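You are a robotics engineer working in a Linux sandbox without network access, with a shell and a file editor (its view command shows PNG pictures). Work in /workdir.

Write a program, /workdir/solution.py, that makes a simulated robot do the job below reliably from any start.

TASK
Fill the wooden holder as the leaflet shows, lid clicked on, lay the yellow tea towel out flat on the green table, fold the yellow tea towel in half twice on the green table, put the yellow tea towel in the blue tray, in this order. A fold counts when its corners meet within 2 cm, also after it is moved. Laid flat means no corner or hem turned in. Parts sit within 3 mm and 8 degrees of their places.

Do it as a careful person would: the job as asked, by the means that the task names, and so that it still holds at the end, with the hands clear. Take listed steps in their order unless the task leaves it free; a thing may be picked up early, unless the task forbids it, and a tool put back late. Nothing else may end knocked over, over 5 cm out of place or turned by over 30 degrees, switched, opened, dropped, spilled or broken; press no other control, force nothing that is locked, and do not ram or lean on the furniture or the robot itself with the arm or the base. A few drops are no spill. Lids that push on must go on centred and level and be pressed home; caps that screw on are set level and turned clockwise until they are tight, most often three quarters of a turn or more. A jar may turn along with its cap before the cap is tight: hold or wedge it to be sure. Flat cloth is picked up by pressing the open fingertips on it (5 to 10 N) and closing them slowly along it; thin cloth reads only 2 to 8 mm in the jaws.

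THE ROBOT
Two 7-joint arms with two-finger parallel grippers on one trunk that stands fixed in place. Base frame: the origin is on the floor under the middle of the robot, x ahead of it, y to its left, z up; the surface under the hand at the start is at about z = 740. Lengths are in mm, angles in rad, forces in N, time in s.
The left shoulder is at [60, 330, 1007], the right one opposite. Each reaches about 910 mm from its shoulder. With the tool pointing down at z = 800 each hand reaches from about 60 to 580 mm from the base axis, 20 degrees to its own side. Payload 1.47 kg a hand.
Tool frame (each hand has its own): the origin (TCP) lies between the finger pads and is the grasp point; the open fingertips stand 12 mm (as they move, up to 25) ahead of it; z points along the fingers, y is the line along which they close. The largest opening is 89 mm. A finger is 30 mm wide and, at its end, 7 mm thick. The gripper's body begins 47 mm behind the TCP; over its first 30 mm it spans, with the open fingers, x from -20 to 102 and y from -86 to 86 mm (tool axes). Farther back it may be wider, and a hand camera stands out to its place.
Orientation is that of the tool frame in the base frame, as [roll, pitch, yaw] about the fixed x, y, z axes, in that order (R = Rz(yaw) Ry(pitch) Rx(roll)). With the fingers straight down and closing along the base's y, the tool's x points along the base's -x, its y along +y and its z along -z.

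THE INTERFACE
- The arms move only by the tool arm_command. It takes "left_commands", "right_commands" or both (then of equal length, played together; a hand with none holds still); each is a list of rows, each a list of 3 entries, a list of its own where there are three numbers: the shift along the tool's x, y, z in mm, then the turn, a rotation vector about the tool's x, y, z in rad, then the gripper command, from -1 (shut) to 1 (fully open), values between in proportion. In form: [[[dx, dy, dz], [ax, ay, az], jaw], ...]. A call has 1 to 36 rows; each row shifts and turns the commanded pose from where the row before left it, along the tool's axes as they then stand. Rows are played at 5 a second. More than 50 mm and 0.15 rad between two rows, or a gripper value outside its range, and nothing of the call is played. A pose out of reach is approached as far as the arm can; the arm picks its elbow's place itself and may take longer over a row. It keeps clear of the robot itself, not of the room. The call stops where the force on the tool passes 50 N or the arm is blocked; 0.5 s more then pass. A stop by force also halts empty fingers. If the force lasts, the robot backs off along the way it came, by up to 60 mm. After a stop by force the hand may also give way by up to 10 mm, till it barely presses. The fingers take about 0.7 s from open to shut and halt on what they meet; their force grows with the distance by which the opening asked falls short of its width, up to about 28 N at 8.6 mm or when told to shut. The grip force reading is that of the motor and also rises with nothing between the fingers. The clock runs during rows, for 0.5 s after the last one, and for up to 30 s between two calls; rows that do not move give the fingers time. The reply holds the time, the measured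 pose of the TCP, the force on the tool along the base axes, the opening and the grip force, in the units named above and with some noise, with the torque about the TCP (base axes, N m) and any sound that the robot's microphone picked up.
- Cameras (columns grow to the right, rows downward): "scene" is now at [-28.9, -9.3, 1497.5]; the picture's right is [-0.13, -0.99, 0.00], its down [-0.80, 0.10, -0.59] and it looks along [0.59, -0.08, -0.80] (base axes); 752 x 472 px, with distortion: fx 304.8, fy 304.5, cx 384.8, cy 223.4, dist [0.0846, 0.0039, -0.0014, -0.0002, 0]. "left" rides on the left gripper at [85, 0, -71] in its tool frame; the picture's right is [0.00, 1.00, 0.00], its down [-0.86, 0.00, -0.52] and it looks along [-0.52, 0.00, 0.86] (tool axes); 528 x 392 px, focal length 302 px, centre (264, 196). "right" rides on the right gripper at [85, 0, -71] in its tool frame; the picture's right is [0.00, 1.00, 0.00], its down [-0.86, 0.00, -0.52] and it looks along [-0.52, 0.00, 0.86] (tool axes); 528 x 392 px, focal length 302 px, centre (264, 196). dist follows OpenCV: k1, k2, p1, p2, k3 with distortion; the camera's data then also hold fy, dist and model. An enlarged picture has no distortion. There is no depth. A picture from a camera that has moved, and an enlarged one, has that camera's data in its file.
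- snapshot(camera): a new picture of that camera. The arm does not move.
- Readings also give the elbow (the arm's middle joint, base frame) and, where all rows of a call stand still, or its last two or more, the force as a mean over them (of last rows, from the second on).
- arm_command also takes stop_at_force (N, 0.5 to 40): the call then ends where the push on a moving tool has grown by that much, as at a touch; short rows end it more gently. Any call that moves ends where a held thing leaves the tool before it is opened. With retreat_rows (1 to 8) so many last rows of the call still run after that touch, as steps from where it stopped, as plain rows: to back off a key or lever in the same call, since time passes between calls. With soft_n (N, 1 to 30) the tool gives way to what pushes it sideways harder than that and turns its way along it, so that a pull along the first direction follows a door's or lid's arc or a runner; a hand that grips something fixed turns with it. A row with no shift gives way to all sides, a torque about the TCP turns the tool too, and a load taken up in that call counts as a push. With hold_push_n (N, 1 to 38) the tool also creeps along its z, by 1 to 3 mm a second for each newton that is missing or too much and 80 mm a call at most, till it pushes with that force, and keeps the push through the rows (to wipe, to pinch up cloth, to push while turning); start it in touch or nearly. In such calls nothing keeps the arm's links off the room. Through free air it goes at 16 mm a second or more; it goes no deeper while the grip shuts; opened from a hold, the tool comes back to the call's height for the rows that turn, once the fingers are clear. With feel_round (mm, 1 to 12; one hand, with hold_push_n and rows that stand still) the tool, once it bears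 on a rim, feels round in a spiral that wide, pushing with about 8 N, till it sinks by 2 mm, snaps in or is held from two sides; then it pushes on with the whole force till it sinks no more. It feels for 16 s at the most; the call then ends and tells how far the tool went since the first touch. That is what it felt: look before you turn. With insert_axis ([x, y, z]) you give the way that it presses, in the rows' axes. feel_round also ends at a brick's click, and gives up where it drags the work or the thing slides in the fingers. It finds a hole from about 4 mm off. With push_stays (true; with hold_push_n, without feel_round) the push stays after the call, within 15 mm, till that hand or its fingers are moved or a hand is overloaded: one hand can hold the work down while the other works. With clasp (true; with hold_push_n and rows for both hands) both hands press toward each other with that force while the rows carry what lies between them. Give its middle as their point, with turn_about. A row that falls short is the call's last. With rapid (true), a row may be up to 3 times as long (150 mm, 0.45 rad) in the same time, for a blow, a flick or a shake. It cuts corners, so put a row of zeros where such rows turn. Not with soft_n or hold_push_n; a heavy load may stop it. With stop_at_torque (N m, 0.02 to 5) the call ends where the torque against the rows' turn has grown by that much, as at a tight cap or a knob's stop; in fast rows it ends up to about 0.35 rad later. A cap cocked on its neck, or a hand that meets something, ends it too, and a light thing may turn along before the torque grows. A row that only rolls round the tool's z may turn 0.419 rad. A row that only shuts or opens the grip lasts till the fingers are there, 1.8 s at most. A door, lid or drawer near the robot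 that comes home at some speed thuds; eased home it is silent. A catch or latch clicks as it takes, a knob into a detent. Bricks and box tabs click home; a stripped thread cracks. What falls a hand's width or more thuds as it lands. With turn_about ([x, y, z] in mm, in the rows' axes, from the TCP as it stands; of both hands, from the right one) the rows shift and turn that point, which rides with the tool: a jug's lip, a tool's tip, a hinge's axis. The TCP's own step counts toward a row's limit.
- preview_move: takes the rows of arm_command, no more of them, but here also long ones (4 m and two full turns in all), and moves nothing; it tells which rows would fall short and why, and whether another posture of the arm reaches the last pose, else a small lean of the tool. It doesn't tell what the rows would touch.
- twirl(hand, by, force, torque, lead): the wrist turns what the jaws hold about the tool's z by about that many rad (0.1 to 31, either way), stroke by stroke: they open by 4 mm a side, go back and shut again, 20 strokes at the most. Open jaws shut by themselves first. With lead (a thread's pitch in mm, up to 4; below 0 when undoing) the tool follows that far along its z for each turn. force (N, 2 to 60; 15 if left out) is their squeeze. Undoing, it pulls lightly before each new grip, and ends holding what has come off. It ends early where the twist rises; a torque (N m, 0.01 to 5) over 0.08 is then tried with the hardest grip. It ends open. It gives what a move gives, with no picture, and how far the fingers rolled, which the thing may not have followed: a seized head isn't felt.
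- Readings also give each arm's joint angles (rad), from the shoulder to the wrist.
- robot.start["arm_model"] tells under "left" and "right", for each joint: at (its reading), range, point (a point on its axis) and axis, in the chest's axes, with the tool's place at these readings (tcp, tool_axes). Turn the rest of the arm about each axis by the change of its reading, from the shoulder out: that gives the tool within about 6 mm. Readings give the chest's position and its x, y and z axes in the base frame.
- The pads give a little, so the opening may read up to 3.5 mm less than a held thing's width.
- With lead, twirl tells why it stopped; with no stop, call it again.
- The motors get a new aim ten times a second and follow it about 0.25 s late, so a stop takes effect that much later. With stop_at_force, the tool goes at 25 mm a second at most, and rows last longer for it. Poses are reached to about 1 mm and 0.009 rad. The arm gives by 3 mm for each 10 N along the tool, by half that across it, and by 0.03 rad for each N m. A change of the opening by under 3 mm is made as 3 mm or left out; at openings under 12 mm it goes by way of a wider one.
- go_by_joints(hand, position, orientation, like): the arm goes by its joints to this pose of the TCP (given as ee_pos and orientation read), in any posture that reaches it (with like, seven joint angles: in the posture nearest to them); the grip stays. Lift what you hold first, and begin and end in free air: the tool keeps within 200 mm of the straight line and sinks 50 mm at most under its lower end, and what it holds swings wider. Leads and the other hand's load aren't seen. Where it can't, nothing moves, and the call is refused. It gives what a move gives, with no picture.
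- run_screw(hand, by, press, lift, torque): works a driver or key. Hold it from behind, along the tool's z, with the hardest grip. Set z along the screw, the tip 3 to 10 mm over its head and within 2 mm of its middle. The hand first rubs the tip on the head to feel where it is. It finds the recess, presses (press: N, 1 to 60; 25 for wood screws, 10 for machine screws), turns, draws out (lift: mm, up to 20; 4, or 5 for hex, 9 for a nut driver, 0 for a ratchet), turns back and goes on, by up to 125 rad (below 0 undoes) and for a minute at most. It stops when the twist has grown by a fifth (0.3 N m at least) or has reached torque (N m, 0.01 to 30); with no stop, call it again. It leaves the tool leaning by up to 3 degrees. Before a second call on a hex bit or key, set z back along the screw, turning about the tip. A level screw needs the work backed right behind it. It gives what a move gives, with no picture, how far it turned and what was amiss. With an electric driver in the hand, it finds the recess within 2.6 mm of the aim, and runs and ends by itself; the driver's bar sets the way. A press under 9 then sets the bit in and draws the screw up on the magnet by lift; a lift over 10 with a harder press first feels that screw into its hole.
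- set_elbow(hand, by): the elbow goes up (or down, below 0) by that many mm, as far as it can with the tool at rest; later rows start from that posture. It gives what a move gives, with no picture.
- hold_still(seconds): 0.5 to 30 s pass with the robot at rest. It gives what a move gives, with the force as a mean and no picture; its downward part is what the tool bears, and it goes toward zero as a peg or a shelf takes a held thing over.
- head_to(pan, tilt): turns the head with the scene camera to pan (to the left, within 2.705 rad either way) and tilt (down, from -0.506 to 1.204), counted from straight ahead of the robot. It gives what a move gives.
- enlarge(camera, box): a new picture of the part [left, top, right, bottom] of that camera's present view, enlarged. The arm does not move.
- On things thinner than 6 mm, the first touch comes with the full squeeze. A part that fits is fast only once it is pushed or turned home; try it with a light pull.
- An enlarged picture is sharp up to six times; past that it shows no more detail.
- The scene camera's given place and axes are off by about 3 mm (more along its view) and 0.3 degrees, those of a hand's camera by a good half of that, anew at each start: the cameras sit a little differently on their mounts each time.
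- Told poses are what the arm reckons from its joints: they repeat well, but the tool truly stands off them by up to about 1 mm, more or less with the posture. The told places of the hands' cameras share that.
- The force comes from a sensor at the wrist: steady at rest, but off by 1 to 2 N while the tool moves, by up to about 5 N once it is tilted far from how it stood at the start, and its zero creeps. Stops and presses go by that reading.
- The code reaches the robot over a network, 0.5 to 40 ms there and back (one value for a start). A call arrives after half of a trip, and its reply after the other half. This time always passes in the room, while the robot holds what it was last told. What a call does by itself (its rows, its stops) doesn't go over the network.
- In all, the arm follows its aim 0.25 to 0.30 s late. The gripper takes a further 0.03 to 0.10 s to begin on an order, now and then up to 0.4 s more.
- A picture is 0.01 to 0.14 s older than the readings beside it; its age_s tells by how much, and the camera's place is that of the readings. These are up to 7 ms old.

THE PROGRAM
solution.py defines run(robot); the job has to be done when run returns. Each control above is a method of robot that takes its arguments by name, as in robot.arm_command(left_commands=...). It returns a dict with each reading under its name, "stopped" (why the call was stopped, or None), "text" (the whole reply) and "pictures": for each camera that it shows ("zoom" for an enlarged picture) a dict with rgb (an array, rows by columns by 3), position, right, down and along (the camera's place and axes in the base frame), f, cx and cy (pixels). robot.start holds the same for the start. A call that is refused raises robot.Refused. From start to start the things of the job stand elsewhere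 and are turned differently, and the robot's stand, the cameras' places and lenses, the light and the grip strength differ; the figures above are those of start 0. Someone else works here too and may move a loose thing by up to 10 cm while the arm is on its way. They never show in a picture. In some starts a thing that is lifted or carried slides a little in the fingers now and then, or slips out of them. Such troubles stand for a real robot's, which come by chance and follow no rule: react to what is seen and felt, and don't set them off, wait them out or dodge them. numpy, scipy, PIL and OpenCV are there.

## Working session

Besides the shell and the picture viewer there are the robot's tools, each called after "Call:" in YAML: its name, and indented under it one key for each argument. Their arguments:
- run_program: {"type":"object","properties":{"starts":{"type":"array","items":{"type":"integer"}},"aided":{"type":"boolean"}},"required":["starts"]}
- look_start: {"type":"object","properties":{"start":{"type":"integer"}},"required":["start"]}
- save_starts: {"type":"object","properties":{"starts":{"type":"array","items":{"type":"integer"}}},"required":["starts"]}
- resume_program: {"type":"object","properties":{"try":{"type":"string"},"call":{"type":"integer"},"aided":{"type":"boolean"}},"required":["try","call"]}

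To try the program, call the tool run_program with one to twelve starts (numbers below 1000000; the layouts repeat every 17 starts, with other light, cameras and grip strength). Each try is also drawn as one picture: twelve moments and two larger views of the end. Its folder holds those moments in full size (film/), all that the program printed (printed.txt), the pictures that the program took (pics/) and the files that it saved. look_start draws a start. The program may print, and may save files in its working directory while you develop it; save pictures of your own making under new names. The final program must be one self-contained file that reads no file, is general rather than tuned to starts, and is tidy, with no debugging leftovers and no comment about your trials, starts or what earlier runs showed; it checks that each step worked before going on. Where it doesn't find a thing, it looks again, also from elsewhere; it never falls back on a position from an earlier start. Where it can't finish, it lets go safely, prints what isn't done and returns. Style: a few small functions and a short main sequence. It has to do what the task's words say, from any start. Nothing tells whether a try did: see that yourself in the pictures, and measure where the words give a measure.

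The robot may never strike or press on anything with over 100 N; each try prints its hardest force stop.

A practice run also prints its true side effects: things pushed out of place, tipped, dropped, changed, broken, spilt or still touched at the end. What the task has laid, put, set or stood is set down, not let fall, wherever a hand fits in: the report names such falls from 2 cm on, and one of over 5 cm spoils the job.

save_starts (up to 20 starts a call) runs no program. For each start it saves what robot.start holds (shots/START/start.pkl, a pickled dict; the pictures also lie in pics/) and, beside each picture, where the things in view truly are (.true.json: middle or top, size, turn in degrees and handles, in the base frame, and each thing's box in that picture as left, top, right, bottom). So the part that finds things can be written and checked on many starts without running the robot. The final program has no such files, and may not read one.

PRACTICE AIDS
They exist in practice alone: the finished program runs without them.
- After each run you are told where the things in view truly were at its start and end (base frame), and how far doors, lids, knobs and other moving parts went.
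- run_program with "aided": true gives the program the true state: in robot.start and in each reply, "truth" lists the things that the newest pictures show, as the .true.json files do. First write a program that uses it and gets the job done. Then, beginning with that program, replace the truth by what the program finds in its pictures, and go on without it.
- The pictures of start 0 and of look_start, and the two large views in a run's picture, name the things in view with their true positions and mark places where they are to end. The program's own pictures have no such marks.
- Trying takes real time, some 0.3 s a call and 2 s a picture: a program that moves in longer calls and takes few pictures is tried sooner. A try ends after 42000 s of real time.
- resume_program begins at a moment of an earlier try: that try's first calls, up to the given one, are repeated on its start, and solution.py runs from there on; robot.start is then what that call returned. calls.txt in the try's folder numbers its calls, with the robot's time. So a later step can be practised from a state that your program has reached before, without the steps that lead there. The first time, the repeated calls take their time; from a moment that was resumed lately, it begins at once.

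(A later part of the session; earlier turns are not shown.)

```bash
cd /workdir/dev; cat base.py
```

```text
from dataclasses import dataclass
from itertools import permutations, product

import cv2
import numpy as np
from scipy import ndimage
from scipy.optimize import least_squares
from scipy.spatial.transform import Rotation

TABLE = 740.0
SHOULDER = {"left": np.array([60.0, 330.0]), "right": np.array([60.0, -330.0])}
SIDE = {"left": 1, "right": -1}
OTHER = {"left": "right", "right": "left"}
FULL_GAP = 89.0


def finger_reach(gap):
    """How far the fingertips stand ahead of the TCP at this opening."""
    return np.interp(gap, [0, 15, 30, 50, 70, 89], [24.5, 25.2, 24.8, 22.9, 18.6, 12.3])


class Trouble(Exception):
    """A step cannot be finished."""


# ---------------------------------------------------------------- geometry

def unit(v):
    return np.asarray(v, float) / (np.linalg.norm(v) + 1e-9)


def heading(angle):
    return np.array([np.cos(angle), np.sin(angle)])


def angle_of(v):
    return np.arctan2(v[1], v[0])


def wrap(angle, period=2 * np.pi):
    return (angle + period / 2) % period - period / 2


def turned(points, angle):
    c, s = np.cos(angle), np.sin(angle)
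    return np.asarray(points, float) @ np.array([[c, s], [-s, c]])


def at_height(points, z):
    points = np.asarray(points, float)
    return np.concatenate([points, np.broadcast_to(z, points.shape[:-1])[..., None]], -1)


def pose(xy, z, turn, lean=(0, 0)):
    """A hand pose: place, heading of the camera's side, and the fingers' lean from straight down."""
    return np.array([xy[0], xy[1], z, turn, lean[0], lean[1]], float)


def frame(p):
    return (Rotation.from_rotvec([p[5], -p[4], 0]) * Rotation.from_euler("z", p[3])).as_matrix()


def pose_of(place, axes, near_turn):
    lean = -unit(axes[:2, 2]) * np.arccos(np.clip(axes[2, 2], -1, 1))
    turn = angle_of(Rotation.from_rotvec([-lean[1], lean[0], 0]).apply(axes[:, 0]))
    return pose(place, place[2], near_turn + wrap(turn - near_turn), lean)


def tool_axes(p):
    return frame(p) * [1, -1, -1]


def placed(p, points):
    return p[:3] + np.asarray(points, float) @ frame(p).T


def carried(p, old, new):
    """Where pose p comes to be when something fixed to it goes from pose old to pose new."""
    change = frame(new) @ frame(old).T
    return pose_of(new[:3] + change @ (p - old)[:3], change @ frame(p), p[3] + new[3] - old[3])


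def raised(p, by):
    return p + [0, 0, by, 0, 0, 0]


def bearing(hand, xy):
    """The heading at which the wrist is in the middle of its range."""
    return angle_of(np.asarray(xy[:2]) - SHOULDER[hand])


def in_reach(hand, p, spare=15):
    """Whether the wrist is near enough to the shoulder at this pose."""
    fingers = tool_axes(p)[:, 2]
    flange = p[:3] - 247 * fingers - at_height(SHOULDER[hand], 1007)
    along = flange @ fingers
    return np.hypot(along, np.linalg.norm(flange - along * fingers) - 76) < 645 - spare


def upright(hand, xy, z, turn=None, lean=(0, 0)):
    """A pose in reach, with the fingers as near to upright, or to the given lean, as may be."""
    outward = bearing(hand, xy)
    turn = outward if turn is None else outward + wrap(turn - outward)
    for stoop in np.arange(0, 1.0, 0.025):
        p = pose(xy, z, turn, lean + stoop * heading(outward))
        if in_reach(hand, p):
            break
    return p


def tips_at(p, place, gap):
    """The pose p shifted so that the fingertips are at the place."""
    return p + np.r_[place - placed(p, [0, 0, -finger_reach(gap)]), 0, 0, 0]


# ---------------------------------------------------------------- cameras

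class View:
    """A picture with its camera."""

    def __init__(self, picture):
        self.rgb = picture["rgb"]
        self.eye = np.array(picture["position"], float)
        axes = np.array([picture["right"], picture["down"], picture["along"]], float)
        self.axes = Rotation.from_matrix(axes).as_matrix()
        self.focal = np.array([picture["f"], picture.get("fy", picture["f"])])
        self.centre = np.array([picture["cx"], picture["cy"]]) - 0.5
        self.k1 = picture["dist"][0] if "dist" in picture else 0.0

    def pixels(self, points):
        local = (np.asarray(points, float) - self.eye) @ self.axes.T
        flat = local[..., :2] / np.maximum(local[..., 2:], 1.0)
        return self.centre + self.focal * flat * (1 + self.k1 * (flat ** 2).sum(-1, keepdims=True))

    def on_plane(self, pixels, z):
        flat = (np.asarray(pixels, float) - self.centre) / self.focal
        flat = flat / (1 + self.k1 * (flat ** 2).sum(-1, keepdims=True))
        rays = at_height(flat, 1.0) @ self.axes
        return self.eye[:2] + rays[..., :2] * (z - self.eye[2]) / rays[..., 2:]


# ---------------------------------------------------------------- the robot

class Rig:
    """The robot, moved by absolute poses and finger gaps."""

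    def __init__(self, robot):
        self.robot = robot
        self.state = robot.start
        self.gap = {hand: FULL_GAP if self.width(hand) > 80 else 0.0 for hand in SIDE}
        self.sounds, self.parked = [], set()
        self.scene_error = np.zeros(3)

    def width(self, hand):
        return self.state[hand + "_grip_width"]

    def force(self, hand):
        return np.array(self.state[hand + "_contact_force"])

    def pose(self, hand):
        place = self.state[hand + "_ee_pos"]
        axes = Rotation.from_euler("xyz", self.state[hand + "_orientation"]).as_matrix()
        wrist = bearing(hand, place) + SIDE[hand] * self.state[hand + "_joint angles"][6]
        return pose_of(place, axes * [1, -1, -1], wrist)

    def play(self, paths, **options):
        """Plays lists of (pose, gap), one entry a row; tells whether the robot stopped early."""
        rows = {}
        for hand, path in paths.items():
            last, rows[hand] = self.pose(hand), []
            for p, gap in path:
                axes = tool_axes(last)
                turn = Rotation.from_matrix(axes.T @ tool_axes(p)).as_rotvec()
                jaw = float(np.clip(2 * gap / FULL_GAP - 1, -1, 1))
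                rows[hand].append([((p - last)[:3] @ axes).round(4).tolist(), turn.round(6).tolist(), jaw])
                last = p
        for first in range(0, len(path), 36):
            commands = {hand + "_commands": rows[hand][first:first + 36] for hand in rows}
            self.state = self.robot.arm_command(**commands, **options)
            self.parked -= set(paths)
            self.sounds += [line for line in self.state["text"].splitlines() if line.startswith("heard")]
            self.gap.update({hand: paths[hand][first:first + 36][-1][1] for hand in paths})
            astray = max(np.linalg.norm((self.pose(hand) - paths[hand][first:first + 36][-1][0])[:3]) for hand in paths)
            if astray > 20 and not self.state["stopped"] and "hold_push_n" not in options:
                note("ASTRAY", astray, {h: self.pose(h) - paths[h][first:first + 36][-1][0] for h in paths}, self.state["text"].splitlines()[-1][:200])
            if self.state["stopped"] or astray > 25:
                return True
        return False

    def move(self, goals, gap=None, step=45.0, rest=0, **options):
        """Takes each hand in goals through its pose or list of poses, all hands in step."""
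        legs = {hand: np.vstack([self.pose(hand), goal]) for hand, goal in goals.items()}
        paths = {hand: [] for hand in goals}
        for spans in zip(*(np.diff(leg, axis=0) for leg in legs.values())):
            count = max(max(np.linalg.norm(s[:3]) / step, (abs(s[3]) + np.linalg.norm(s[4:])) / 0.14) for s in spans)
            count = max(1, int(np.ceil(count)))
            for (hand, path), span in zip(paths.items(), spans):
                start = path[-1] if path else legs[hand][0]
                path += [start + span * k / count for k in range(1, count + 1)]
        return self.play({hand: [(p, self.gap[hand] if gap is None else gap) for p in path + path[-1:] * rest]
                          for hand, path in paths.items()}, **options)

    def rise(self, hand, z=TABLE + 130):
        now = self.pose(hand)
        if now[2] < z - 5:
            self.move({hand: upright(hand, now, z, now[3])})

    def look(self, hand, xy, height):
        """The hand camera's view from above a place, with the fingers open."""
        self.rise(hand)
        self.move({hand: upright(hand, xy, TABLE + height)}, gap=FULL_GAP, rest=1)
        return self.view(hand)

    def park(self, hand):
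        """Takes an empty hand out of the head's view of the table."""
        if hand in self.parked:
            return
        self.rise(hand)
        goal = pose((270, 540 * SIDE[hand]), 1020, 0.8 * SIDE[hand])
        for _ in range(2):
            try:
                self.state = self.robot.go_by_joints(
                    hand=hand, position=goal[:3].tolist(), like=[-0.8, -0.6, 0, 2.5, 0, 1.25, 0],
                    orientation=Rotation.from_matrix(tool_axes(goal)).as_euler("xyz").tolist())
                break
            except self.robot.Refused:
                note("PARK refused")
                self.move({hand: [upright(hand, (400, 330 * SIDE[hand]), 1000), goal]})
        self.parked.add(hand)

    def clear_hands(self):
        """Parks the hands. The farther one goes first, since its arm may be passing over the other."""
        for hand in sorted(SIDE, key=lambda hand: -self.pose(hand)[0]):
            self.park(hand)

    def corrected(self, camera, picture):
        view = View(picture)
        view.eye -= self.scene_error * (camera == "scene")
        return view

    def view(self, camera):
        return self.corrected(camera, self.robot.snapshot(camera=camera)["pictures"][camera])

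    def seek(self, find, name):
        """The head's view and what find makes of it. While that is None, the head turns and looks again."""
        pan, tilt = self.robot.start["head pan, tilt"]
        for aside, down in [(0.4, 0), (-0.4, 0), (0, 0.2), (0, 0), (0, 0)]:
            view = self.view("scene")
            if (found := find(view)) is not None:
                return view, found
            self.state = self.robot.head_to(pan=pan + aside, tilt=min(tilt + down, 1.2))
        raise Trouble(f"the {name} is nowhere to be seen")

    def close_view(self, camera, whole, points):
        """An enlarged picture that just holds the points; whole is a present view of that camera."""
        pixels = whole.pixels(points).reshape(-1, 2)
        size = np.array(whole.rgb.shape[1::-1])
        half = size / 2 * np.clip((np.ptp(pixels, axis=0) / size).max(), 1 / 6, 1)
        middle = np.clip((pixels.min(0) + pixels.max(0)) / 2, half, size - half)
        box = [int(round(v)) for v in (*(middle - half), *(middle + half))]
        return self.corrected(camera, self.robot.enlarge(camera=camera, box=box)["pictures"]["zoom"])
```

```bash
cd /workdir/dev; cat cloth.py
```

```text
# ---------------------------------------------------------------- seeing the towel

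TOWEL = (450.0, 315.0)
CHECK = 45.0  # the white stripes' pitch; the first ones run half of that from the hems
TRUE_CORNER = 0.35  # from this quality on, a pointed place is most likely a corner of the hems


class Lost(Exception):
    """The towel is not in the fingers, or not where it should be."""


@dataclass
class Corner:
    xy: np.ndarray
    outward: float  # heading of its tip
    quality: float  # near 1 for a corner of the hems that lies flat and bare


@dataclass
class Hem:
    points: np.ndarray  # a millimetre apart, with the cloth on their left
    cornered: list  # whether the first point is a true corner, and whether the last is


def evenly(points):
    """Points a millimetre apart along a line."""
    run = np.r_[0, np.linalg.norm(np.diff(points, axis=0), axis=1).cumsum()]
    return np.column_stack([np.interp(np.arange(run[-1]), run, column) for column in points.T])


class Cloth:
    """What a picture shows of the towel, laid onto the table's level."""

    def __init__(self, view, low, high, cell=1.25):
        self.grid = grid = Map(low, high, cell)
        colour, (red, blue) = colours(view), tints(view)

        def layer(image):
            return grid.layer(view, image, TABLE + 1)

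        yellow = ndimage.binary_opening(layer(colour["yellow"]) > 0.5, iterations=round(2.5 / cell))
        near_yellow = ndimage.distance_transform_edt(~yellow) * cell < 13
        white = layer((red > -0.14) & (blue > -0.14)) > 0.5
        paper = ndimage.binary_dilation(white & ~near_yellow, iterations=round(18 / cell), mask=white)
        self.ground = (layer(colour["green"] | colour["blue"]) > 0.5) | paper
        cloth = (layer((red > -0.14) & (red < 0.5)) > 0.5) & near_yellow & ~paper
        self.mask = ndimage.binary_fill_holes(largest_patch(ndimage.binary_opening(cloth, iterations=2)))
        self.area = self.mask.sum() * grid.cell ** 2
        self.light = np.log(layer(view.rgb[..., 0]) + 6)
        self.stripes = ndimage.gaussian_filter(layer(blue), 1)
        along_x, along_y = np.gradient(self.stripes)
        self.weave = (along_x + 1j * along_y) ** 4 / (along_x ** 2 + along_y ** 2 + 1e-9)
        self.corners = self.find_corners() if self.area > 1000 and cell < 2 else []

    def outline(self):
        """Points around the towel, counterclockwise and a millimetre apart."""
        cells = max(cv2.findContours(np.uint8(self.mask), cv2.RETR_EXTERNAL, cv2.CHAIN_APPROX_NONE)[0], key=len)
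        points = ndimage.gaussian_filter1d(self.grid.xy[cells[:, 0, 1], cells[:, 0, 0]], 1.5, axis=0, mode="wrap")
        return evenly(points[::int(np.sign(cv2.contourArea(np.float32(points), oriented=True)))])

    def find_corners(self):
        """The pointed places of the outline, the most corner-like first."""
        points = self.outline()
        back, ahead = np.roll(points, 25, axis=0) - points, np.roll(points, -25, axis=0) - points
        depth = np.linalg.norm(back + ahead, axis=1) * self.grid.value(self.mask, points + (back + ahead) / 3)
        tips = np.flatnonzero((depth > 14) & (depth == ndimage.maximum_filter1d(depth, 41, mode="wrap")))
        return sorted((self.judge(np.roll(points, -tip, axis=0)) for tip in tips), key=lambda corner: -corner.quality)

    def judge(self, points):
        """Rates the first of the outline's points: straight hems at a right angle, square to the check, no creases."""
        hems = points[6:42], points[:-42:-1][5:]
        ways = [unit(hem[18:].mean(0) - hem[:18].mean(0)) for hem in hems]
        normals = np.array([turned(way, np.pi / 2) for way in ways])
        crooked = max(np.std(hem @ normal) for hem, normal in zip(hems, normals))
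        skew, outward = np.arcsin(ways[0] @ ways[1]), angle_of(-ways[0] - ways[1])
        xy = np.linalg.lstsq(normals, [hem.mean(0) @ normal for hem, normal in zip(hems, normals)], rcond=None)[0]
        if np.linalg.norm(xy - points[0]) > 8:
            xy = points[0]
        inside = self.grid.filled(xy + np.array([[5, 5], [48, 5], [38, 38], [5, 48]]) @ ways) & self.mask
        if inside.sum() < 100:
            return Corner(points[0], outward, 0.0)
        square = -(self.weave[inside].sum() * np.exp(-4j * outward)).real / abs(self.weave[inside]).sum()
        bare = self.grid.value(self.ground, xy + np.vstack([np.outer(np.arange(0, 40, 4), a) - 6 * b
                                                            for a, b in (ways, ways[::-1])])).mean()
        faults = [crooked / 1.0, skew / 0.35, (1 - square) / 0.5, self.light[inside].std() / 0.12, (1 - bare) / 0.3]
        corner = Corner(xy, outward, 1 / (1 + np.sum(np.square(faults))))
        corner.faults = np.array(faults)
        return corner

    def places(self):
        """The corners, and further places all along the outline."""
        points = self.outline()
        across = turned(np.roll(points, 15, axis=0) - np.roll(points, -15, axis=0), np.pi / 2)
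        across *= np.sign(np.sum(across * (points - points.mean(0))))
        return self.corners + [Corner(xy, angle_of(way), 0.0) for xy, way in zip(points[::70], across[::70])]

    def frame(self):
        """The corners of the smallest rectangle around the towel."""
        return cv2.boxPoints(cv2.minAreaRect(np.float32(self.grid.xy[self.mask]))).astype(float)

    def hems(self):
        """Stretches of the outline that are straight and run with the check."""
        points = self.outline()
        back, ahead = points - np.roll(points, 18, axis=0), np.roll(points, -18, axis=0) - points
        way, bend = angle_of((back + ahead).T), wrap(angle_of(ahead.T) - angle_of(back.T))
        inside = points + 26 * heading(way + np.pi / 2).T
        core = self.weave * ndimage.binary_erosion(self.mask, iterations=3)
        real, imaginary, weight = (self.grid.value(ndimage.gaussian_filter(layer, 15 / self.grid.cell), inside)
                                   for layer in (core.real, core.imag, abs(core)))
        even = (abs(bend) < 0.45) & (((real + 1j * imaginary) * np.exp(-4j * way)).real > 0.15 * weight)
        points, even = (np.roll(values, -abs(bend).argmax(), axis=0) for values in (points, even))
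        hems = []
        for run, in ndimage.find_objects(ndimage.label(even)[0]):
            if run.stop - run.start > 150:
                ends = [self.corner_near(end) for end in points[run][[0, -1]]]
                line = np.vstack([ends[0].xy, points[run][::8], ends[1].xy])
                hems.append(Hem(evenly(line), [end.quality > TRUE_CORNER for end in ends]))
        return hems

    def corner_near(self, xy):
        return next((corner for corner in self.corners if np.linalg.norm(corner.xy - xy) < 30), Corner(xy, 0.0, 0.0))

    def tips(self):
        """The outline's four outermost points in the order near left, near right, far right, far left."""
        frame, points = self.frame(), self.outline()
        ways = [unit(unit(frame[k] - frame[k - 1]) + unit(frame[k] - frame[k - 3])) for k in range(4)]
        ways.sort(key=lambda way: (angle_of(way) - np.pi / 2) % (2 * np.pi))
        return np.array([points[np.argmax(points @ way)] for way in ways])

    def lengths(self):
        """Lengths of the near, right, far and left side."""
        return np.linalg.norm(self.tips() - np.roll(self.tips(), -1, axis=0), axis=1)

    def sides(self):
        """The middles of the near, right, far and left side."""
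        middles = (self.tips() + np.roll(self.tips(), -1, axis=0)) / 2
        return [Corner(xy, angle_of(xy - middles[k - 2]), 1.0) for k, xy in enumerate(middles)]

    def middle_of(self, side):
        """Where this picture shows the middle of the side; None if it is not near that place."""
        depth, along = turned(self.grid.xy[self.mask] - side.xy, -side.outward).T
        hem = depth[abs(along) < 15].max(initial=-np.inf)
        if abs(hem) > 35:
            return None
        band = along[(depth < hem - 20) & (depth > hem - 70)]
        shift, length = band.mean(), np.sqrt(12) * band.std()
        note("   band", length, shift)
        if length > TOWEL[0] - 30:  # a long side's slack is in its far half, where it was let go
            shift -= np.sin(side.outward) * (458 - length) / 2
        return side.xy + turned([hem, shift], side.outward) if abs(shift) < 25 else None

    def lie(self):
        """Middle and heading of the open towel, going by its far hem and its long sides."""
        near, far = self.tips().reshape(2, 2, 2).mean(1)
        return far - TOWEL[0] / 2 * unit(far - near), angle_of(far - near)

    def is_open(self, front):
        """Whether the towel lies open lengthwise; its near hem may hang over the table's front edge."""
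        near, right, far, left = self.lengths()
        least = np.where(self.tips()[:2, 0] < front, 300, TOWEL[0] - 16)
        wide = abs(far - TOWEL[1]) < 18 and abs(near - TOWEL[1]) < 30
        return wide and ([left, right] > least).all() and self.area > 0.95 * TOWEL[1] * (left + right) / 2

    def stagger(self, tip, inward):
        """How far lower layers stand out from under the top one at a corner. The check tells where the top one ends."""
        near = self.mask & (np.linalg.norm(self.grid.xy - tip - 70 * heading(inward), axis=-1) < 50)
        turn = inward - np.pi / 4 + wrap(np.angle(self.weave[near].sum()) / 4 - inward + np.pi / 4, np.pi / 2)
        local = turned(self.grid.xy - tip, -turn)
        brink = local[self.mask & (np.linalg.norm(local, axis=-1) < 45)].min(0)
        patch = self.mask & (abs(local - brink - 12 - CHECK) < CHECK).all(-1)
        white = self.stripes[patch] - self.stripes[patch].mean()
        phases = white @ np.exp(2j * np.pi * (local[patch] - brink - CHECK / 2) / CHECK)
        self.dbg = abs(phases) / (white.std() * len(white))
        return wrap(np.angle(phases) * CHECK / (2 * np.pi) - 12, CHECK) + 12

    def wrinkles(self):
        """The area that is shaded by creases."""
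        inner = ndimage.distance_transform_edt(self.mask) * self.grid.cell > 12
        shade = ndimage.grey_closing(ndimage.gaussian_filter(self.light, 0.7), 11) - ndimage.gaussian_filter(self.light, 0.7)
        return [(shade[inner] > t).sum() * self.grid.cell ** 2 for t in (0.08, 0.12, 0.2)]

    def is_folded(self, times):
        """Whether the towel has the outline that it should have after so many folds, with nothing turned in.

        Corners that miss each other by 2 cm make the hems' side that much longer, or a folded side half as much.
        """
        if times == 0 and min(self.corner_near(tip).quality for tip in self.tips()) < 0.15:
            return False
        least, most = np.array([[(299, 434, 299, 434), (331, 466, 331, 466)], [(299, 210, 288, 210), (329, 234, 329, 234)],
                                [(200, 143, 200, 143), (236, 170, 236, 170)]][times])
        return (least < self.lengths()).all() and (self.lengths() < most).all() and self.area > 0.94 * np.prod(TOWEL) / 2 ** times
```

```bash
cd /workdir/dev; sed -n 1,300p towel.py
```

```text
# ---------------------------------------------------------------- handling the towel

RNG = np.random.default_rng()
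TRY = dict(force=8, until=14, gap2=78, fgap=78, in2=35, nod=0.4, slide=8, ahead=75, seq=1, lift=16, bal=0, lag=0,
           deep=20, pgap=80, puntil=14, open=84, across=0, rub=4, way=[[(-163, 52, 0), (-50, 52, 0)], [(20, 40, 0), (68, 22, 0)]])
TRAY = np.array([299.0, 229.0])
HIGH = 470  # held at this height, the towel hangs free


def pinch_pose(hand, xy, turns, gap, least_pitch=0.0, later=0.0):
    """The effort and the hand's pose with the fingertips down at xy, at the easiest of these headings.

    The wrist must have room to turn on by `later`.
    """
    ahead, choices = bearing(hand, xy), []
    for turn, penalty in turns:
        twist = wrap(turn - ahead)
        way, most = heading(turn) * np.sign(np.cos(twist)), max(abs(twist), abs(twist + later))
        for pitch in np.arange(least_pitch, 0.66 * (most < 2.55), 0.05):
            place = at_height(xy + 12 * np.sin(pitch) * way, TABLE + 15 * np.sin(pitch))
            p = tips_at(pose(xy, 0, ahead + twist, pitch * way), place, gap)
            if in_reach(hand, raised(p, 50)):
                choices.append((pitch * (4 if np.cos(twist) > 0 else 8) + penalty + 0.3 * most, p))
                break
    return min(choices, key=lambda choice: choice[0], default=(np.inf, None))


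def along(line, leeway=0):
    """The hand's headings for a ridge along the line, or askew by so many steps, each with its penalty."""
    return [(line + flip + skew, abs(skew)) for flip in (0, np.pi) for skew in np.arange(-leeway, leeway + 1) * np.pi / 12]


@dataclass
class Spot:
    """A place for a pinch."""
    xy: np.ndarray
    outward: float  # heading of the ridge that the fingers make, toward the towel's edge
    gap: float
    quality: float = 1.0


def spot_inside(corner):
    """The pinch for a place of the outline. Heaped cloth seems to reach farther from the head than it does."""
    true = corner.quality > TRUE_CORNER
    inset = 31 if true else 36 + 20 * max(np.cos(corner.outward - angle_of(corner.xy)), 0)
    return Spot(corner.xy - inset * heading(corner.outward), corner.outward, 46 if true else 56, corner.quality)


def spot_on_hem(hem, end, distance):
    """The pinch with the ridge along a hem, so far from its first (0) or last (1) point and facing that end."""
    k = len(hem.points) - 1 - distance if end else distance
    way = angle_of(np.diff(hem.points[max(k - 22, 0):k + 23][[0, -1]], axis=0)[0])
    return Spot(hem.points[k] + 30 * heading(way + np.pi / 2), way + np.pi * (not end), 40)


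@dataclass
class Hold:
    """A way to take the towel."""
    worth: float
    spots: dict
    poses: dict = None  # for a hem: the hands' poses, to pinch it at once
    cornered: tuple = ()  # the hands that hold a true corner
    same_face: bool = False  # whether the hem is laid down with the same face up, and so not turned over


def passing_room(spots):
    """How far to its own side the nearer hand stays from the other arm; below zero where the arms cross."""
    near, far = sorted(spots, key=lambda hand: spots[hand].xy[0])
    return SIDE[near] * turned(spots[near].xy - SHOULDER[far], -bearing(far, spots[far].xy))[1]


def giving_way(hand, xy, other):
    """The lean of a hand that makes room for the other arm, which reaches past it."""
    crowding = np.clip(2 - SIDE[hand] * (xy[1] - other[1]) / 100, 0, 1) * np.clip((other[0] - xy[0]) / 100, 0, 1)
    return 0.6 * crowding * heading(bearing(hand, xy))


class Towel:
    """Spreads, folds and carries the towel."""

    def __init__(self, rig, table, holder):
        self.rig, self.table, self.front = rig, table, table[0][0]
        self.lane = placed(holder, prism(box(*HOLDER[:2]), 0, 0))[:, 1].min() - 70  # the left hand's way past the holder
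        self.grid = Map(table[0] - 40, table[1] + 40, 4)
        self.free, self.tray, self.missed = np.ones(self.grid.shape, bool), None, []
        self.turned_over = False  # whether it was last laid with the held hem on top, which then opens as it hangs
        self.stage = 0  # how many are done of: laid flat, folded once, folded twice, put away
        self.rounds = 50  # how many more times it may be lifted to spread it
        self.closed_side = None  # which side of the quartered towel the first fold makes
        self.twist = {}  # for each hand that holds cloth: its heading less that of the way out from the other hand

    def observe(self, tag="observe"):
        """The towel as the head sees it with the empty hands out of the way."""
        rig = self.rig
        rig.clear_hands()
        whole, cloth = rig.seek(self.spot_cloth, "towel")
        self.tray = self.spot_tray(whole) or self.tray or rig.seek(self.spot_tray, "tray")[1]
        self.update_map(whole, cloth)
        frame = cloth.frame()
        close = rig.close_view("scene", whole, at_height(frame.mean(0) + 1.15 * (frame - frame.mean(0)), TABLE))
        cloth = self.cloth_in(close, frame.min(0) - 40, frame.max(0) + 40)
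        self.update_map(close, cloth)
        towel_note(tag, close, cloth)
        return cloth

    def spot_cloth(self, view):
        cloth = Cloth(view, self.table[0] - [0, 40], self.table[1] + [0, 40], 2.5)
        return cloth if cloth.area > 5000 else None

    def spot_tray(self, view):
        """The tray's middle and heading, if the view shows about all of it."""
        grid = self.grid
        blue = largest_patch(ndimage.binary_opening(grid.layer(view, colours(view)["blue"], TABLE + 22) > 0.5))
        if blue.sum() * grid.cell ** 2 < 0.85 * TRAY.prod():
            return None
        frame = cv2.boxPoints(cv2.minAreaRect(np.float32(grid.xy[blue]))).astype(float)
        long_side = max(frame[1] - frame[0], frame[2] - frame[1], key=np.linalg.norm)
        return frame.mean(0), wrap(angle_of(long_side), np.pi)

    def update_map(self, view, cloth):
        """Notes where the table is free. What the towel hides stays as it was."""
        grid, (low, high) = self.grid, self.table
        bare = ndimage.distance_transform_edt(cloth.grid.value(cloth.mask, grid.xy) < 0.5) > 3
        bare &= grid.layer(view, np.ones(view.rgb.shape[:2]), TABLE) > 0.5
        self.free[bare] = grid.layer(view, colours(view)["green"], TABLE)[bare] > 0.5
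        inside = np.minimum(grid.xy - low, high - grid.xy).min(-1)
        free = ~ndimage.binary_opening(~self.free, np.ones((4, 4))) | (inside < 10)
        self.clear = (ndimage.distance_transform_edt(free) - ndimage.distance_transform_edt(~free)) * grid.cell
        self.room = np.minimum(self.clear, inside)
        self.clear = np.maximum(self.clear, self.depth_in_tray(grid.xy) - 12)  # fingers have room in the tray too

    def depth_in_tray(self, points):
        middle, turn = self.tray
        return (TRAY / 2 - abs(turned(points - middle, -turn))).min(-1)

    def cloth_in(self, view, low, high):
        return Cloth(view, np.maximum(low, [self.front - 10, -np.inf]), high)

    def leeway(self, middles, turn, length, width):
        """How far rectangles with these middles stay from things and from the table's edges."""
        points = np.stack(np.meshgrid(np.linspace(-0.5, 0.5, 25) * length, np.linspace(-0.5, 0.5, 13) * width), -1)
        return self.grid.value(self.room, np.reshape(middles, (-1, 1, 2)) + turned(points.reshape(-1, 2), turn)).min(1)

    def place_for(self, length, width, turns=np.radians(np.arange(-12, 13, 2)), aside=None):
        """Middle and heading of a free place near the table's front, with the length running away from the robot."""
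        middles = Map((self.front + length / 2, -250), (self.front + length / 2 + 90, 250), 5).xy.reshape(-1, 2)
        choices = []
        for turn in turns:
            clear = self.leeway(middles, turn, length, width)
            score = np.minimum(clear, 15) + 0.15 * np.minimum(clear, 50) - 0.2 * middles[:, 0] - 30 * abs(turn)
            score -= 0.03 * abs(middles[:, 1] + 200 * turn) if aside is None else 0.06 * abs(middles[:, 1] - aside)
            score -= 0.3 * np.maximum(np.linalg.norm(middles + turned([75, 112], turn) - SHOULDER["left"], axis=1) - 780, 0)
            choices.append((score.max(), middles[score.argmax()], turn, clear[score.argmax()]))
        note("place", *max(choices, key=lambda choice: choice[0])[1:])
        return max(choices, key=lambda choice: choice[0])[1:3]

    def make_room(self):
        """Where the open towel would not fit beside the tray, nudges the tray's end that stands out a little aside."""
        place, slant = self.place_for(*TOWEL)
        outline = along_sides(place + turned(box(*TOWEL), slant), 10)[0]
        if self.depth_in_tray(outline).max() > -20:
            rig, hand, (middle, turn) = self.rig, "right", self.tray
            lever = np.clip(350 * turn, -100, 100)
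            start, end = middle + turned([[lever, -78], [lever, -134 - 0.15 * abs(lever)]], turn)
            p = tips_at(upright(hand, end, TABLE + 60, turn), at_height(start, TABLE + 14), 0)
            rig.move({hand: [raised(p, 120), raised(p, 30)]}, gap=0, rest=1)
            if not rig.move({hand: p}, step=8, stop_at_force=4):
                rig.move({hand: p + np.r_[end - start, 0, 0, 0, 0]}, step=6, stop_at_force=15)
            note("NUDGED", self.tray, rig.pose(hand) - p, rig.force(hand))
            rig.park(hand)

    # -- holding

    def holding(self, hand, xy, z, outward, lean=(0, 0)):
        """The pose at which the held place is there, with its outer side turned that way."""
        now, ahead = self.rig.pose(hand)[3], bearing(hand, xy)
        turn = now + wrap(outward + self.twist[hand] - now)
        p = upright(hand, xy, TABLE + z + 25, ahead + np.clip(turn - ahead, -2.6, 2.6), lean)
        return tips_at(p, at_height(xy, TABLE + z), 0)

    def tips(self, hand):
        return placed(self.rig.pose(hand), [0, 0, -finger_reach(0)]) - [0, 0, TABLE]

    def holds(self, hand):
        return self.rig.width(hand) > 0.5

    def carry(self, goals, step=25, **options):
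        """Moves hands that hold cloth, and checks that they still do."""
        stopped = self.rig.move(goals, step=step, **options)
        if not all(map(self.holds, self.twist)):
            note("LOST", [self.rig.width(hand) for hand in self.twist], self.rig.state["stopped"])
            raise Lost
        if stopped and "stop_at_force" not in options:
            note("stopped", str(self.rig.state["stopped"])[:200])

    def edge(self):
        """How the two hands stand: the middle's x, y and height, the heading from right to left, the spacing."""
        left, right = self.tips("left"), self.tips("right")
        line = np.pi / 2 + wrap(angle_of(left - right) - np.pi / 2)
        return np.array([*(left + right) / 2, line, np.linalg.norm(left - right)])

    def sweep(self, edges, step=25, tilts=None, nod=0.0, **options):
        """Takes the two hands through a list of edges. The fingers tilt toward each other, and nod toward the robot."""
        stops, goals = [self.edge()], {hand: [] for hand in SIDE}
        for edge in np.array(edges, float):
            count = 1 + int(np.linalg.norm((edge - stops[-1]) * [1, 1, 1, 300, 0]) / 75)
            stops += list(np.linspace(stops[-1], edge, count + 1)[1:])
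        for (k, (x, y, z, line, spacing)), (hand, side) in product(enumerate(stops[1:], 1), SIDE.items()):
            own, other = [x, y] + side * spacing / 2 * np.outer([1, -1], heading(line))
            if tilts:
                lean = tilts[hand] * unit(other - own) + nod * k / (len(stops) - 1) * heading(line + np.pi / 2)
            else:
                lean = giving_way(hand, own, other) + np.clip((245 - spacing) / 150, 0, 0.4) * unit(other - own)
            goals[hand].append(self.holding(hand, own, z, line + (side - 1) * np.pi / 2, lean))
        self.carry(goals, step, **options)

    def touch(self, poses, gap):
        """Sets the fingertips on the cloth."""
        rig = self.rig
        for hand, p in poses.items():
            rig.move({hand: raised(p, 30)}, gap=gap, step=25, rest=1)
            if np.linalg.norm(rig.pose(hand)[:2] - p[:2]) > 10:
                note("NOT REACHED", hand, rig.pose(hand) - p, rig.state["text"][-200:])
                raise Lost
            rig.move({hand: raised(p, -8)}, step=5, stop_at_force=4)
        if any(rig.pose(hand)[2] > p[2] + 18 for hand, p in poses.items()):
            note("NOT DOWN", [rig.pose(hand)[2] - p[2] for hand, p in poses.items()])
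            raise Lost

    def rub(self, hands, start, end, force, drift=(0, 0)):
        """Takes pressing fingertips from one gap to another; the hands go `drift` far as a finger opens by 1."""
        rig, gaps = self.rig, [*np.linspace(start, end, 10), end]
        steps = [(np.r_[np.multiply(drift, (gap - start) / 2), finger_reach(late) - finger_reach(start), 0, 0, 0], gap)
                 for gap, late in zip(gaps, [start] * TRY["lag"] + gaps)]
        rig.play({hand: [(rig.pose(hand) + shift, gap) for shift, gap in steps] for hand in hands}, hold_push_n=force)

    def gather(self, outwards, gap, until=0, drift=(0, 0), lift=16):
        """Closes fingertips that touch the cloth along it. From the gap `until` on they shut clear of the table."""
        rig = self.rig
        self.rub(outwards, gap, until, TRY["force"], drift)
        loads = [(rig.force(hand)[2], round(np.dot(rig.state[hand + "_torque"], tool_axes(rig.pose(hand))[:, 0]), 2)) for hand in outwards]
        if until:
            rig.move({hand: raised(rig.pose(hand), 6) for hand in outwards})
            rig.move({hand: rig.pose(hand) for hand in outwards}, gap=0, rest=1)
        w = [rig.width(hand) for hand in outwards]
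        if lift:
            rig.move({hand: raised(rig.pose(hand), lift) for hand in outwards}, step=8)
        held = all(self.holds(hand) and rig.width(hand) < 25 for hand in outwards)
        note("PINCHED", "+".join(outwards), gap, until, TRY["force"], "ok" if held else "EMPTY", w, [rig.width(hand) for hand in outwards], *[rig.pose(hand)[3:] for hand in outwards], np.array(loads).tolist())
        self.twist.update({hand: rig.pose(hand)[3] - outward for hand, outward in outwards.items()})
        if not held:
            self.release(gap, outwards)
            raise Lost

    def release(self, gap=50, hands=SIDE):
        """Opens the fingers that hold cloth and lifts them off it."""
        rig, hands = self.rig, [hand for hand in hands if self.twist.pop(hand, None) is not None]
        if hands:
            note("   release at", [self.tips(hand) for hand in hands])
            rig.move({hand: rig.pose(hand) for hand in hands}, gap=gap, rest=2)
            rig.move({hand: raised(rig.pose(hand), 60) for hand in hands}, step=30)

    def put_down(self):
        """After a mishap, lets whatever is still held sink onto the free middle of the table."""
        self.release(hands=[hand for hand in self.twist if not self.holds(hand)])
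        if any(self.tips(hand)[2] > 60 or self.tips(hand)[0] < self.front for hand in self.twist):
            for hand in SIDE.keys() - self.twist.keys():
                self.rig.park(hand)
            y, ways = self.place_for(*TOWEL)[0][1], {}
            for hand in self.twist:
                own = y + 110 * SIDE[hand] * (len(self.twist) - 1)
                stops = [(self.tips(hand)[:2], 480), ((self.front + 300, own), 480), ((self.front + 150, own), 30)]
                ways[hand] = [self.holding(hand, xy, z, SIDE[hand] * np.pi / 2) for xy, z in stops]
            self.rig.move(ways, step=25)
        self.release()

    # -- spreading

    def hindrance(self, spot, p):
        """What speaks against a pinch: things or the table's edge by the fingers, and misses at that place."""
        fingers = spot.xy + np.outer([-1, 0, 1], (spot.gap / 2 + 4) * heading(p[3] + np.pi / 2))
        cramped = self.grid.value(self.clear, fingers).min() < 13 or fingers[:, 0].min() < self.front + 6
        return 60 * cramped + 15 * sum(np.linalg.norm(spot.xy - xy) < 30 for xy in self.missed)

    def plan(self, hand, spot):
        """The effort and the pose of a pinch from which the hand can turn the ridge to its own side."""
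        true = spot.quality > TRUE_CORNER
        effort, p = pinch_pose(hand, spot.xy, along(spot.outward, 1 if true else 3), spot.gap,
                               later=true * wrap(SIDE[hand] * np.pi / 2 - spot.outward))
        return (effort, p) if p is None else (effort + self.hindrance(spot, p), p)

    def loose_holds(self, cloth, chance):
        """Ways to take any places of the outline: far apart, and best of all a true corner for the left hand."""
        depth = ndimage.distance_transform_edt(cloth.mask) * cloth.grid.cell
        spots = [spot for spot in map(spot_inside, cloth.places()) if cloth.grid.value(depth, spot.xy[None])[0] > 12]
        worth = {(hand, k): 0.7 * np.tanh(3 * spot.quality) - 0.15 * self.plan(hand, spot)[0] + chance * RNG.random()
                 for hand in SIDE for k, spot in enumerate(spots)}
        for (hand, k), value in worth.items():
```

```bash
cd /workdir/dev; sed -n 300,581p towel.py; cat e19.py
```

```text
        for (hand, k), value in worth.items():
            yield Hold(value - 2.5, {hand: spots[k]})
        for (i, a), (j, b) in permutations(enumerate(spots), 2):
            pair, apart = {"left": a, "right": b}, np.linalg.norm(a.xy - b.xy)
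            if apart > 185 and passing_room(pair) > 40:
                value = 1.5 * (a.quality > TRUE_CORNER) + 0.003 * min(apart, 330) + 0.004 * min(passing_room(pair), 160)
                yield Hold(value + worth["left", i] + worth["right", j] - 1.4, pair)

    def hem_poses(self, spots):
        """The effort and the poses for two pinches on a hem, with the hands' cameras on the same side."""
        (near, far), room = sorted(spots, key=lambda hand: spots[hand].xy[0]), passing_room(spots)
        pitch = 0.4 * (spots[far].xy[0] - spots[near].xy[0] > 130 and room < 230)
        later, choices = wrap(np.pi / 2 - angle_of(spots["left"].xy - spots["right"].xy)), [(np.inf, None)]
        for flip in (0, np.pi) if room > 110 else ():
            plans = {hand: pinch_pose(hand, spot.xy, [(spot.outward + flip + np.pi * (hand == "left"), flip / 8)],
                                      spot.gap, pitch * (hand == near), later) for hand, spot in spots.items()}
            if all(p is not None for _, p in plans.values()):
                effort = sum(effort + self.hindrance(spots[hand], p) for hand, (effort, p) in plans.items())
                choices.append((effort, {hand: plans[hand][1] for hand in (near, far)}))
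        return min(choices, key=lambda choice: choice[0])

    def hem_holds(self, hem, chance):
        """Ways to take a hem: best of all a whole short one, by true corners, the left one first."""
        length, luck = len(hem.points), chance * RNG.random()
        for same_face, span in product((True, False), (300, 260, 225, 200)):
            ends = {"left": int(same_face), "right": int(not same_face)}
            first = "right" if hem.cornered[ends["right"]] > hem.cornered[ends["left"]] else "left"
            second, span = OTHER[first], min(span, length - (24 if hem.cornered[ends[OTHER[first]]] else 8))
            spots = {first: spot_on_hem(hem, ends[first], 24), second: spot_on_hem(hem, ends[second], length - span)}
            effort, poses = self.hem_poses(spots)
            if span > 192 and poses:
                cornered = [hand for hand in SIDE if hem.cornered[ends[hand]] and (hand == first or length - span < 30)]
                faces_away = same_face and hem.points[-1, 1] - hem.points[0, 1] > 0.75 * length  # as it was let go
                worth = [0, 3 + same_face if "left" in cornered else 1.5, 3.3 + 3 * same_face][len(cornered)]
                worth += 2.5 * (abs(length - TOWEL[1]) < 19) - 3.5 * faces_away
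                yield Hold(worth + span / 130 - 0.15 * effort + luck, spots, poses, cornered, same_face)

    def choose_hold(self, cloth, chance):
        holds = [*self.loose_holds(cloth, chance), *(hold for hem in cloth.hems() for hold in self.hem_holds(hem, 3 * chance))]
        hold = max(holds, key=lambda hold: hold.worth, default=None)
        if hold is None or hold.worth == -np.inf:
            raise Trouble("the towel is out of reach")
        hold_note(hold)
        return hold

    def pinch_hem(self, hold):
        for hand, p in hold.poses.items():
            self.rig.move({hand: [upright(hand, p, TABLE + 140, p[3], p[4:]), raised(p, 40)]}, gap=hold.spots[hand].gap)
        self.missed += [spot.xy for spot in hold.spots.values()]
        self.touch(hold.poses, hold.spots["left"].gap)
        self.gather({hand: spot.outward for hand, spot in hold.spots.items()}, hold.spots["left"].gap)

    def pinch_spots(self, spots):
        """Pinches up places of the towel, the nearer one first."""
        for hand in sorted(spots, key=lambda hand: spots[hand].xy[0]):
            spot = spots[hand]
            p, outward = self.plan(hand, spot)[1], spot.outward
            self.rig.move({hand: upright(hand, p, TABLE + 140, p[3])}, gap=spot.gap)
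            self.missed.append(spot.xy)
            self.touch({hand: p}, spot.gap)
            self.gather({hand: outward}, spot.gap)
            self.missed.pop()
            if spot.quality < TRUE_CORNER:
                self.twist[hand], outward = -1.3 * SIDE[hand], SIDE[hand] * np.pi / 2
            if len(self.twist) < len(spots):
                lean = giving_way(hand, spot.xy, spots[OTHER[hand]].xy) - [0, 0.2 * SIDE[hand]]
                self.carry({hand: self.holding(hand, spot.xy, 22, outward, lean)})

    def hang(self, stretch):
        """Lifts the towel, and pulls it taut between the hands if need be; tells how far it hangs down."""
        x, y, _, line, spacing = self.edge()
        spacing, high = max(spacing - 8, 180 * stretch), [self.front + 130, min(self.lane - 140, -40), HIGH, np.pi / 2]
        self.sweep([[x, y, 200, line, spacing], [*high, spacing]], 30, rest=3)
        if stretch:
            self.sweep([[*high, 540]], 5, stop_at_force=2.5)
            self.sweep([[*high, self.edge()[4] - 6]])
        view, drops = self.rig.view("scene"), np.arange(100, HIGH, 5)
        points = np.stack(np.broadcast_arrays(high[0], high[1] + np.arange(-150, 151, 10), TABLE + HIGH - drops[:, None]), -1)
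        seen = (sample(colours(view)["yellow"], view.pixels(points)) > 0.5).sum(1) > 1
        towel_peek(self.rig, "stretched", self.edge()[4], drops[seen].max(initial=100), view=view)
        return drops[seen].max(initial=100)

    def lay_forward(self, middle, turn, length, tilts=None, nod=0.0):
        """Draws what hangs from the hands over the table's front edge, so that it comes to lie behind them."""
        line, spacing, ahead = turn + np.pi / 2, self.edge()[4], heading(turn)
        start, end = middle - (middle[0] - self.front + 70) / ahead[0] * ahead, middle + (length / 2 - 28) * ahead
        tips = end + turned(box(110, spacing + 50), turn)
        low = 16 if self.grid.value(self.room, tips).min() > 0 else 42
        self.sweep([[*start, min(length + 30, HIGH), line, spacing], [*start, length / 2, line, spacing]], 30, tilts, rest=2)
        self.sweep([[*(end - 60 * ahead), low + 30, line, spacing], [*end, low, line, spacing]], 20, tilts, nod)

    def lay_flat(self):
        """Lays the hanging towel down from its free hem on, till the held hem hangs over the table's front edge.

        When it is slid forward from there, the edge straightens what the pinches have creased.
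        """
        middle, turn = self.place_for(*TOWEL)
        line, spacing, ahead = turn + np.pi / 2, self.edge()[4], heading(turn)
        brink = middle - (middle[0] - self.front) / ahead[0] * ahead
        end = (-70, -15) if self.front > 310 else (-55, 25)  # the trunk leaves less room before a near table
        way = [[*(brink + far * ahead), z, line, spacing] for far, z in [(370, HIGH), (370, 415), (290, 375), (-50, 26), end]]
        self.sweep(way[:1], rest=4)
        self.sweep(way[1:], 15)
        self.release()

    def slide(self, cloth):
        """Slides the open towel to its place, under the shut fingertips of both hands."""
        rig, (old, turn), (new, goal) = self.rig, cloth.lie(), self.place_for(*TOWEL)
        ahead, poses, shifts = np.clip((new - old)[0], -TRY["ahead"], TRY["ahead"]), {}, {}
        for hand, side in SIDE.items():
            start, end = old + turned([ahead, 112 * side], turn), new + turned([ahead, 112 * side], goal)
            p = upright(hand, max(start, end, key=lambda xy: np.linalg.norm(xy - SHOULDER[hand])), TABLE + 60)
            poses[hand] = tips_at(p, at_height(start, TABLE + 15 * np.linalg.norm(p[4:])), 0)
            shifts[hand] = np.r_[end - start, 0, goal - turn, 0, 0]
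        rig.move({hand: [raised(p, 130), raised(p, 40)] for hand, p in poses.items()}, gap=0)
        self.touch(poses, 0)
        rig.move({hand: rig.pose(hand) for hand in SIDE}, rest=2, hold_push_n=TRY["slide"])
        rig.move({hand: rig.pose(hand) + shifts[hand] for hand in SIDE}, step=10, hold_push_n=TRY["slide"])
        note("SLID", new - old, goal - turn, [rig.pose(hand) - poses[hand] for hand in SIDE], [rig.force(hand) for hand in SIDE], [p[4] for p in poses.values()])
        rig.move({hand: raised(rig.pose(hand), 60) for hand in SIDE}, step=20)

    def settle(self):
        """Looks at the towel, and slides it to its place if it lies open but over the edge or against something."""
        cloth = self.observe()
        for _ in range(3):
            if not cloth.is_open(self.front):
                break
            now, best = (self.leeway(*place, *TOWEL)[0] for place in (cloth.lie(), self.place_for(*TOWEL)))
            note("leeway", now, best)
            if now > min(4, best - 5):
                break
            self.slide(cloth)
            cloth = self.observe()
        return cloth

    def open_out(self, hold, ready):
        """Lifts the towel and lays it out, handy for the next hold; if it is ready for that, flat in its place."""
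        self.pinch_hem(hold) if hold.poses else self.pinch_spots(hold.spots)
        self.missed.clear()
        if len(self.twist) == 1:
            hand, = self.twist
            self.carry({hand: self.holding(hand, self.tips(hand)[:2], 200, SIDE[hand] * np.pi / 2)})
            return self.put_down()
        drop = self.hang(stretch=not hold.poses)
        if ready and drop > 350 and len(hold.cornered) == 2 and not hold.same_face:
            note("released")
            return self.lay_flat()
        if hold.poses and hold.cornered and drop > 350:
            length, lane, turn = TOWEL[0], 85, -0.12
        elif hold.poses and "left" in hold.cornered:
            length, lane, turn = TOWEL[1], 5, -0.25
        else:
            length, lane, turn = min(drop + 70, TOWEL[0]), 140, 0
        left = np.array([self.front + 300, min(lane, self.lane)])
        self.lay_forward(left + turned([length / 2 - 262, -self.edge()[4] / 2], turn), turn, length)
        self.release()
        self.turned_over = bool(hold.poses) and not hold.same_face

    def spread(self):
        """Works from any place to a corner and along the hems to a short one, and by that lays the towel out flat."""
        self.stage = 0
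        for attempt in range(self.rounds):
            try:
                cloth = self.settle()
                if cloth.is_folded(0) and cloth.tips()[:, 0].min() > self.front - 6:
                    self.stage, self.rounds = 1, self.rounds - attempt
                    return cloth
                if TAP.t > TRY.get("limit", 1e9):
                    break
                ready, self.turned_over = self.turned_over and cloth.area > 0.88 * np.prod(TOWEL), False
                self.open_out(self.choose_hold(cloth, min(0.04 * attempt, 0.6)), ready)
            except Lost:
                self.put_down()
        raise Trouble("the towel does not lie flat")

    # -- folding

    def aim(self, hand, side, p):
        """Finds the middle of a side again with the hand's camera, and corrects the pose p for it."""
        if p is None:
            note("NOT IN REACH")
            raise Lost
        above = upright(hand, p, TABLE + 280, p[3])
        self.rig.move({hand: above - np.r_[200 * above[4:], 0, 0, 0, 0]}, gap=FULL_GAP, rest=1)
        view = self.rig.view(hand)
        xy = self.cloth_in(view, side.xy - 290, side.xy + 290).middle_of(side)
        note("side", hand, side.xy, None if xy is None else xy - side.xy, side.outward, *towel_state())
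        keep("side", view, xy=side.xy, outward=side.outward, truth=TAP.truth.get("yellow tea towel"))
        if xy is None:
            note("NOT THERE")
            raise Lost
        return p + np.r_[xy - side.xy, 0, 0, 0, 0]

    def hover(self, hand, side, inset, gap, turns, pitch=0.0, aside=0):
        """Brings the open fingers over a place counted from the very middle of a side; gives the pose for the pinch."""
        p = self.aim(hand, side, pinch_pose(hand, side.xy + turned([-inset, aside], side.outward), turns, gap, pitch)[1])
        self.rig.move({hand: raised(p, 40)}, gap=gap, step=30)
        return p

    def halve(self, cloth):
        """The first fold. It is laid a little askew, so that the arms can pass each other for the second."""
        sides = {"left": cloth.sides()[3], "right": cloth.sides()[1]}
        self.touch({hand: self.hover(hand, side, 26, 36, along(side.outward)) for hand, side in sides.items()}, 36)
        self.gather({hand: side.outward for hand, side in sides.items()}, 36)
        x, y, _, line, spacing = self.edge()
        self.sweep([[x, y, TOWEL[0] / 2 + 30, line, spacing]], 15, rest=2)
        towel_peek(self.rig, "draped", spacing)
        place = self.place_for(TOWEL[0] / 2, TOWEL[1], (-0.2, 0.2))
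        self.lay_forward(*place, TOWEL[0] / 2)
        self.release(30)

    def quarter(self, cloth):
        """The second fold, across the first."""
        hems, _, crease, _ = cloth.sides()
        near, far = ("left", "right") if hems.xy[1] > crease.xy[1] else ("right", "left")
        gap, fgap, until = TRY["gap2"], TRY["fgap"], TRY["until"]
        poses = {near: self.hover(near, hems, TRY["in2"], gap, along(hems.outward), 0.25),
                 far: self.hover(far, crease, 26, fgap, along(crease.outward))}
        if TRY["seq"]:
            self.touch({far: poses[far]}, fgap)
            self.gather({far: crease.outward}, fgap, until, lift=TRY["lift"])
            hand_close(self.rig, near, "cone", poses[near])
            self.touch({near: poses[near]}, gap)
            self.gather({near: hems.outward}, gap, until)
        else:
            self.touch(poses, gap)
            self.gather({near: hems.outward, far: crease.outward}, gap, until)
        (x, y, _, line, spacing), tilts = self.edge(), {near: 0.25, far: 0.0}
        self.sweep([[x, y, 34, line, spacing]], 8, tilts)
        ridge_note(self, near, near)
        hand_close(self.rig, near, "ridge", poses[near])
        if TRY.get("stop"):
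            raise Trouble("stop")
        self.sweep([[x, y, 175, line, spacing]], 15, tilts)
        self.sweep([[x - 50, y, 190, np.pi / 2, spacing]], 20, tilts, rest=2)
        towel_peek(self.rig, "draped", spacing)
        middle, turn = self.place_for(TOWEL[1] / 2 + 40, TOWEL[0] / 2, [0], self.tray[0][1] + 300)
        self.lay_forward(middle, turn, TOWEL[1] / 2, tilts, TRY["nod"])
        towel_peek(self.rig, "folded", spacing, self.rig.width("left"), self.rig.width("right"))
        self.release(30)
        self.closed_side = 2 + SIDE[far]

    # -- putting it away

    def put_away(self, cloth):
        """Gathers all layers at the corner where both folds meet, and draws the towel low over the rim into the tray."""
        hand, gap, end, (tray, turn) = "right", 74, cloth.sides()[1], self.tray
        slant = end.outward + np.pi / 4
        p = self.hover(hand, end, 38, gap, along(slant + np.pi / 2), aside=41)
        self.touch({hand: p}, gap)
        self.gather({hand: end.outward + np.pi / 2}, gap, 14, heading(slant))
        towel_close(self.rig, "gathered", self.tips(hand)[:2] + [0, 50])
        way = [(-20, 215, 32, -0.2), (-30, 160, 50, -0.4), (-45, 70, 50, -0.5), (-35, 0, 45, -0.4), (30, -58, 18, 0)]
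        way = [self.holding(hand, tray + turned(xy, turn), z, turn + swing) for *xy, z, swing in way]
        self.carry({hand: way[:3]}, 12)
        towel_close(self.rig, "carried", tray + [0, 50])
        self.carry({hand: way[3:]}, 12)
        self.release(60)

    def is_put_away(self, cloth):
        """Whether the towel is in the tray and has kept its folded size. Its top seems farther from the head than it is."""
        note("in tray?", self.depth_in_tray(cloth.outline()).min(), cloth.area)
        return self.depth_in_tray(cloth.outline()).min() > -25 and 24000 < cloth.area < 44000

    def tidy(self):
        """Spreads the towel, folds it twice and puts it away, going on each time from what is seen of it."""
        self.observe()
        self.make_room()
        cloth = self.spread()
        for _ in range(16):
            note("STAGE", self.stage)
            try:
                (self.halve, self.quarter, self.put_away)[self.stage - 1](cloth)
                self.stage += 1
            except Lost:
                self.put_down()
            cloth = self.observe(("observe", "fold1", "fold2", "tray")[self.stage - 1])
            if self.stage == 4 and self.is_put_away(cloth):
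                return
            if self.stage == 4 or not cloth.is_folded(self.stage - 1):
                cloth = self.spread()
        raise Trouble("the towel does not take its folds")
def run(robot):
    robot = Tap(robot); rig = Rig(robot)
    TRY.update(V); note('VARIANT', V)
    rig.parked = set(SIDE); rig.scene_error = np.array(V.get("err", [2.99, 2.47, -4.56]))
    table = find_table(rig.view('scene'))
    th = robot.truth['wooden holder']
    t = Towel(rig, table, pose(th['centre'][:2], TABLE, np.radians(th['yaw'])))
    try:
        cloth = t.observe('fold1'); t.closed_side = V.get('side', 1)
        if cloth.area > 55000:
            t.quarter(cloth); cloth = t.observe('fold2')
        t.put_away(cloth); t.is_put_away(t.observe('tray'))
    except (Trouble, Lost) as e:
        note('TROUBLE', repr(e))
    note('real', time.time()-robot.t0)
V = {}
```

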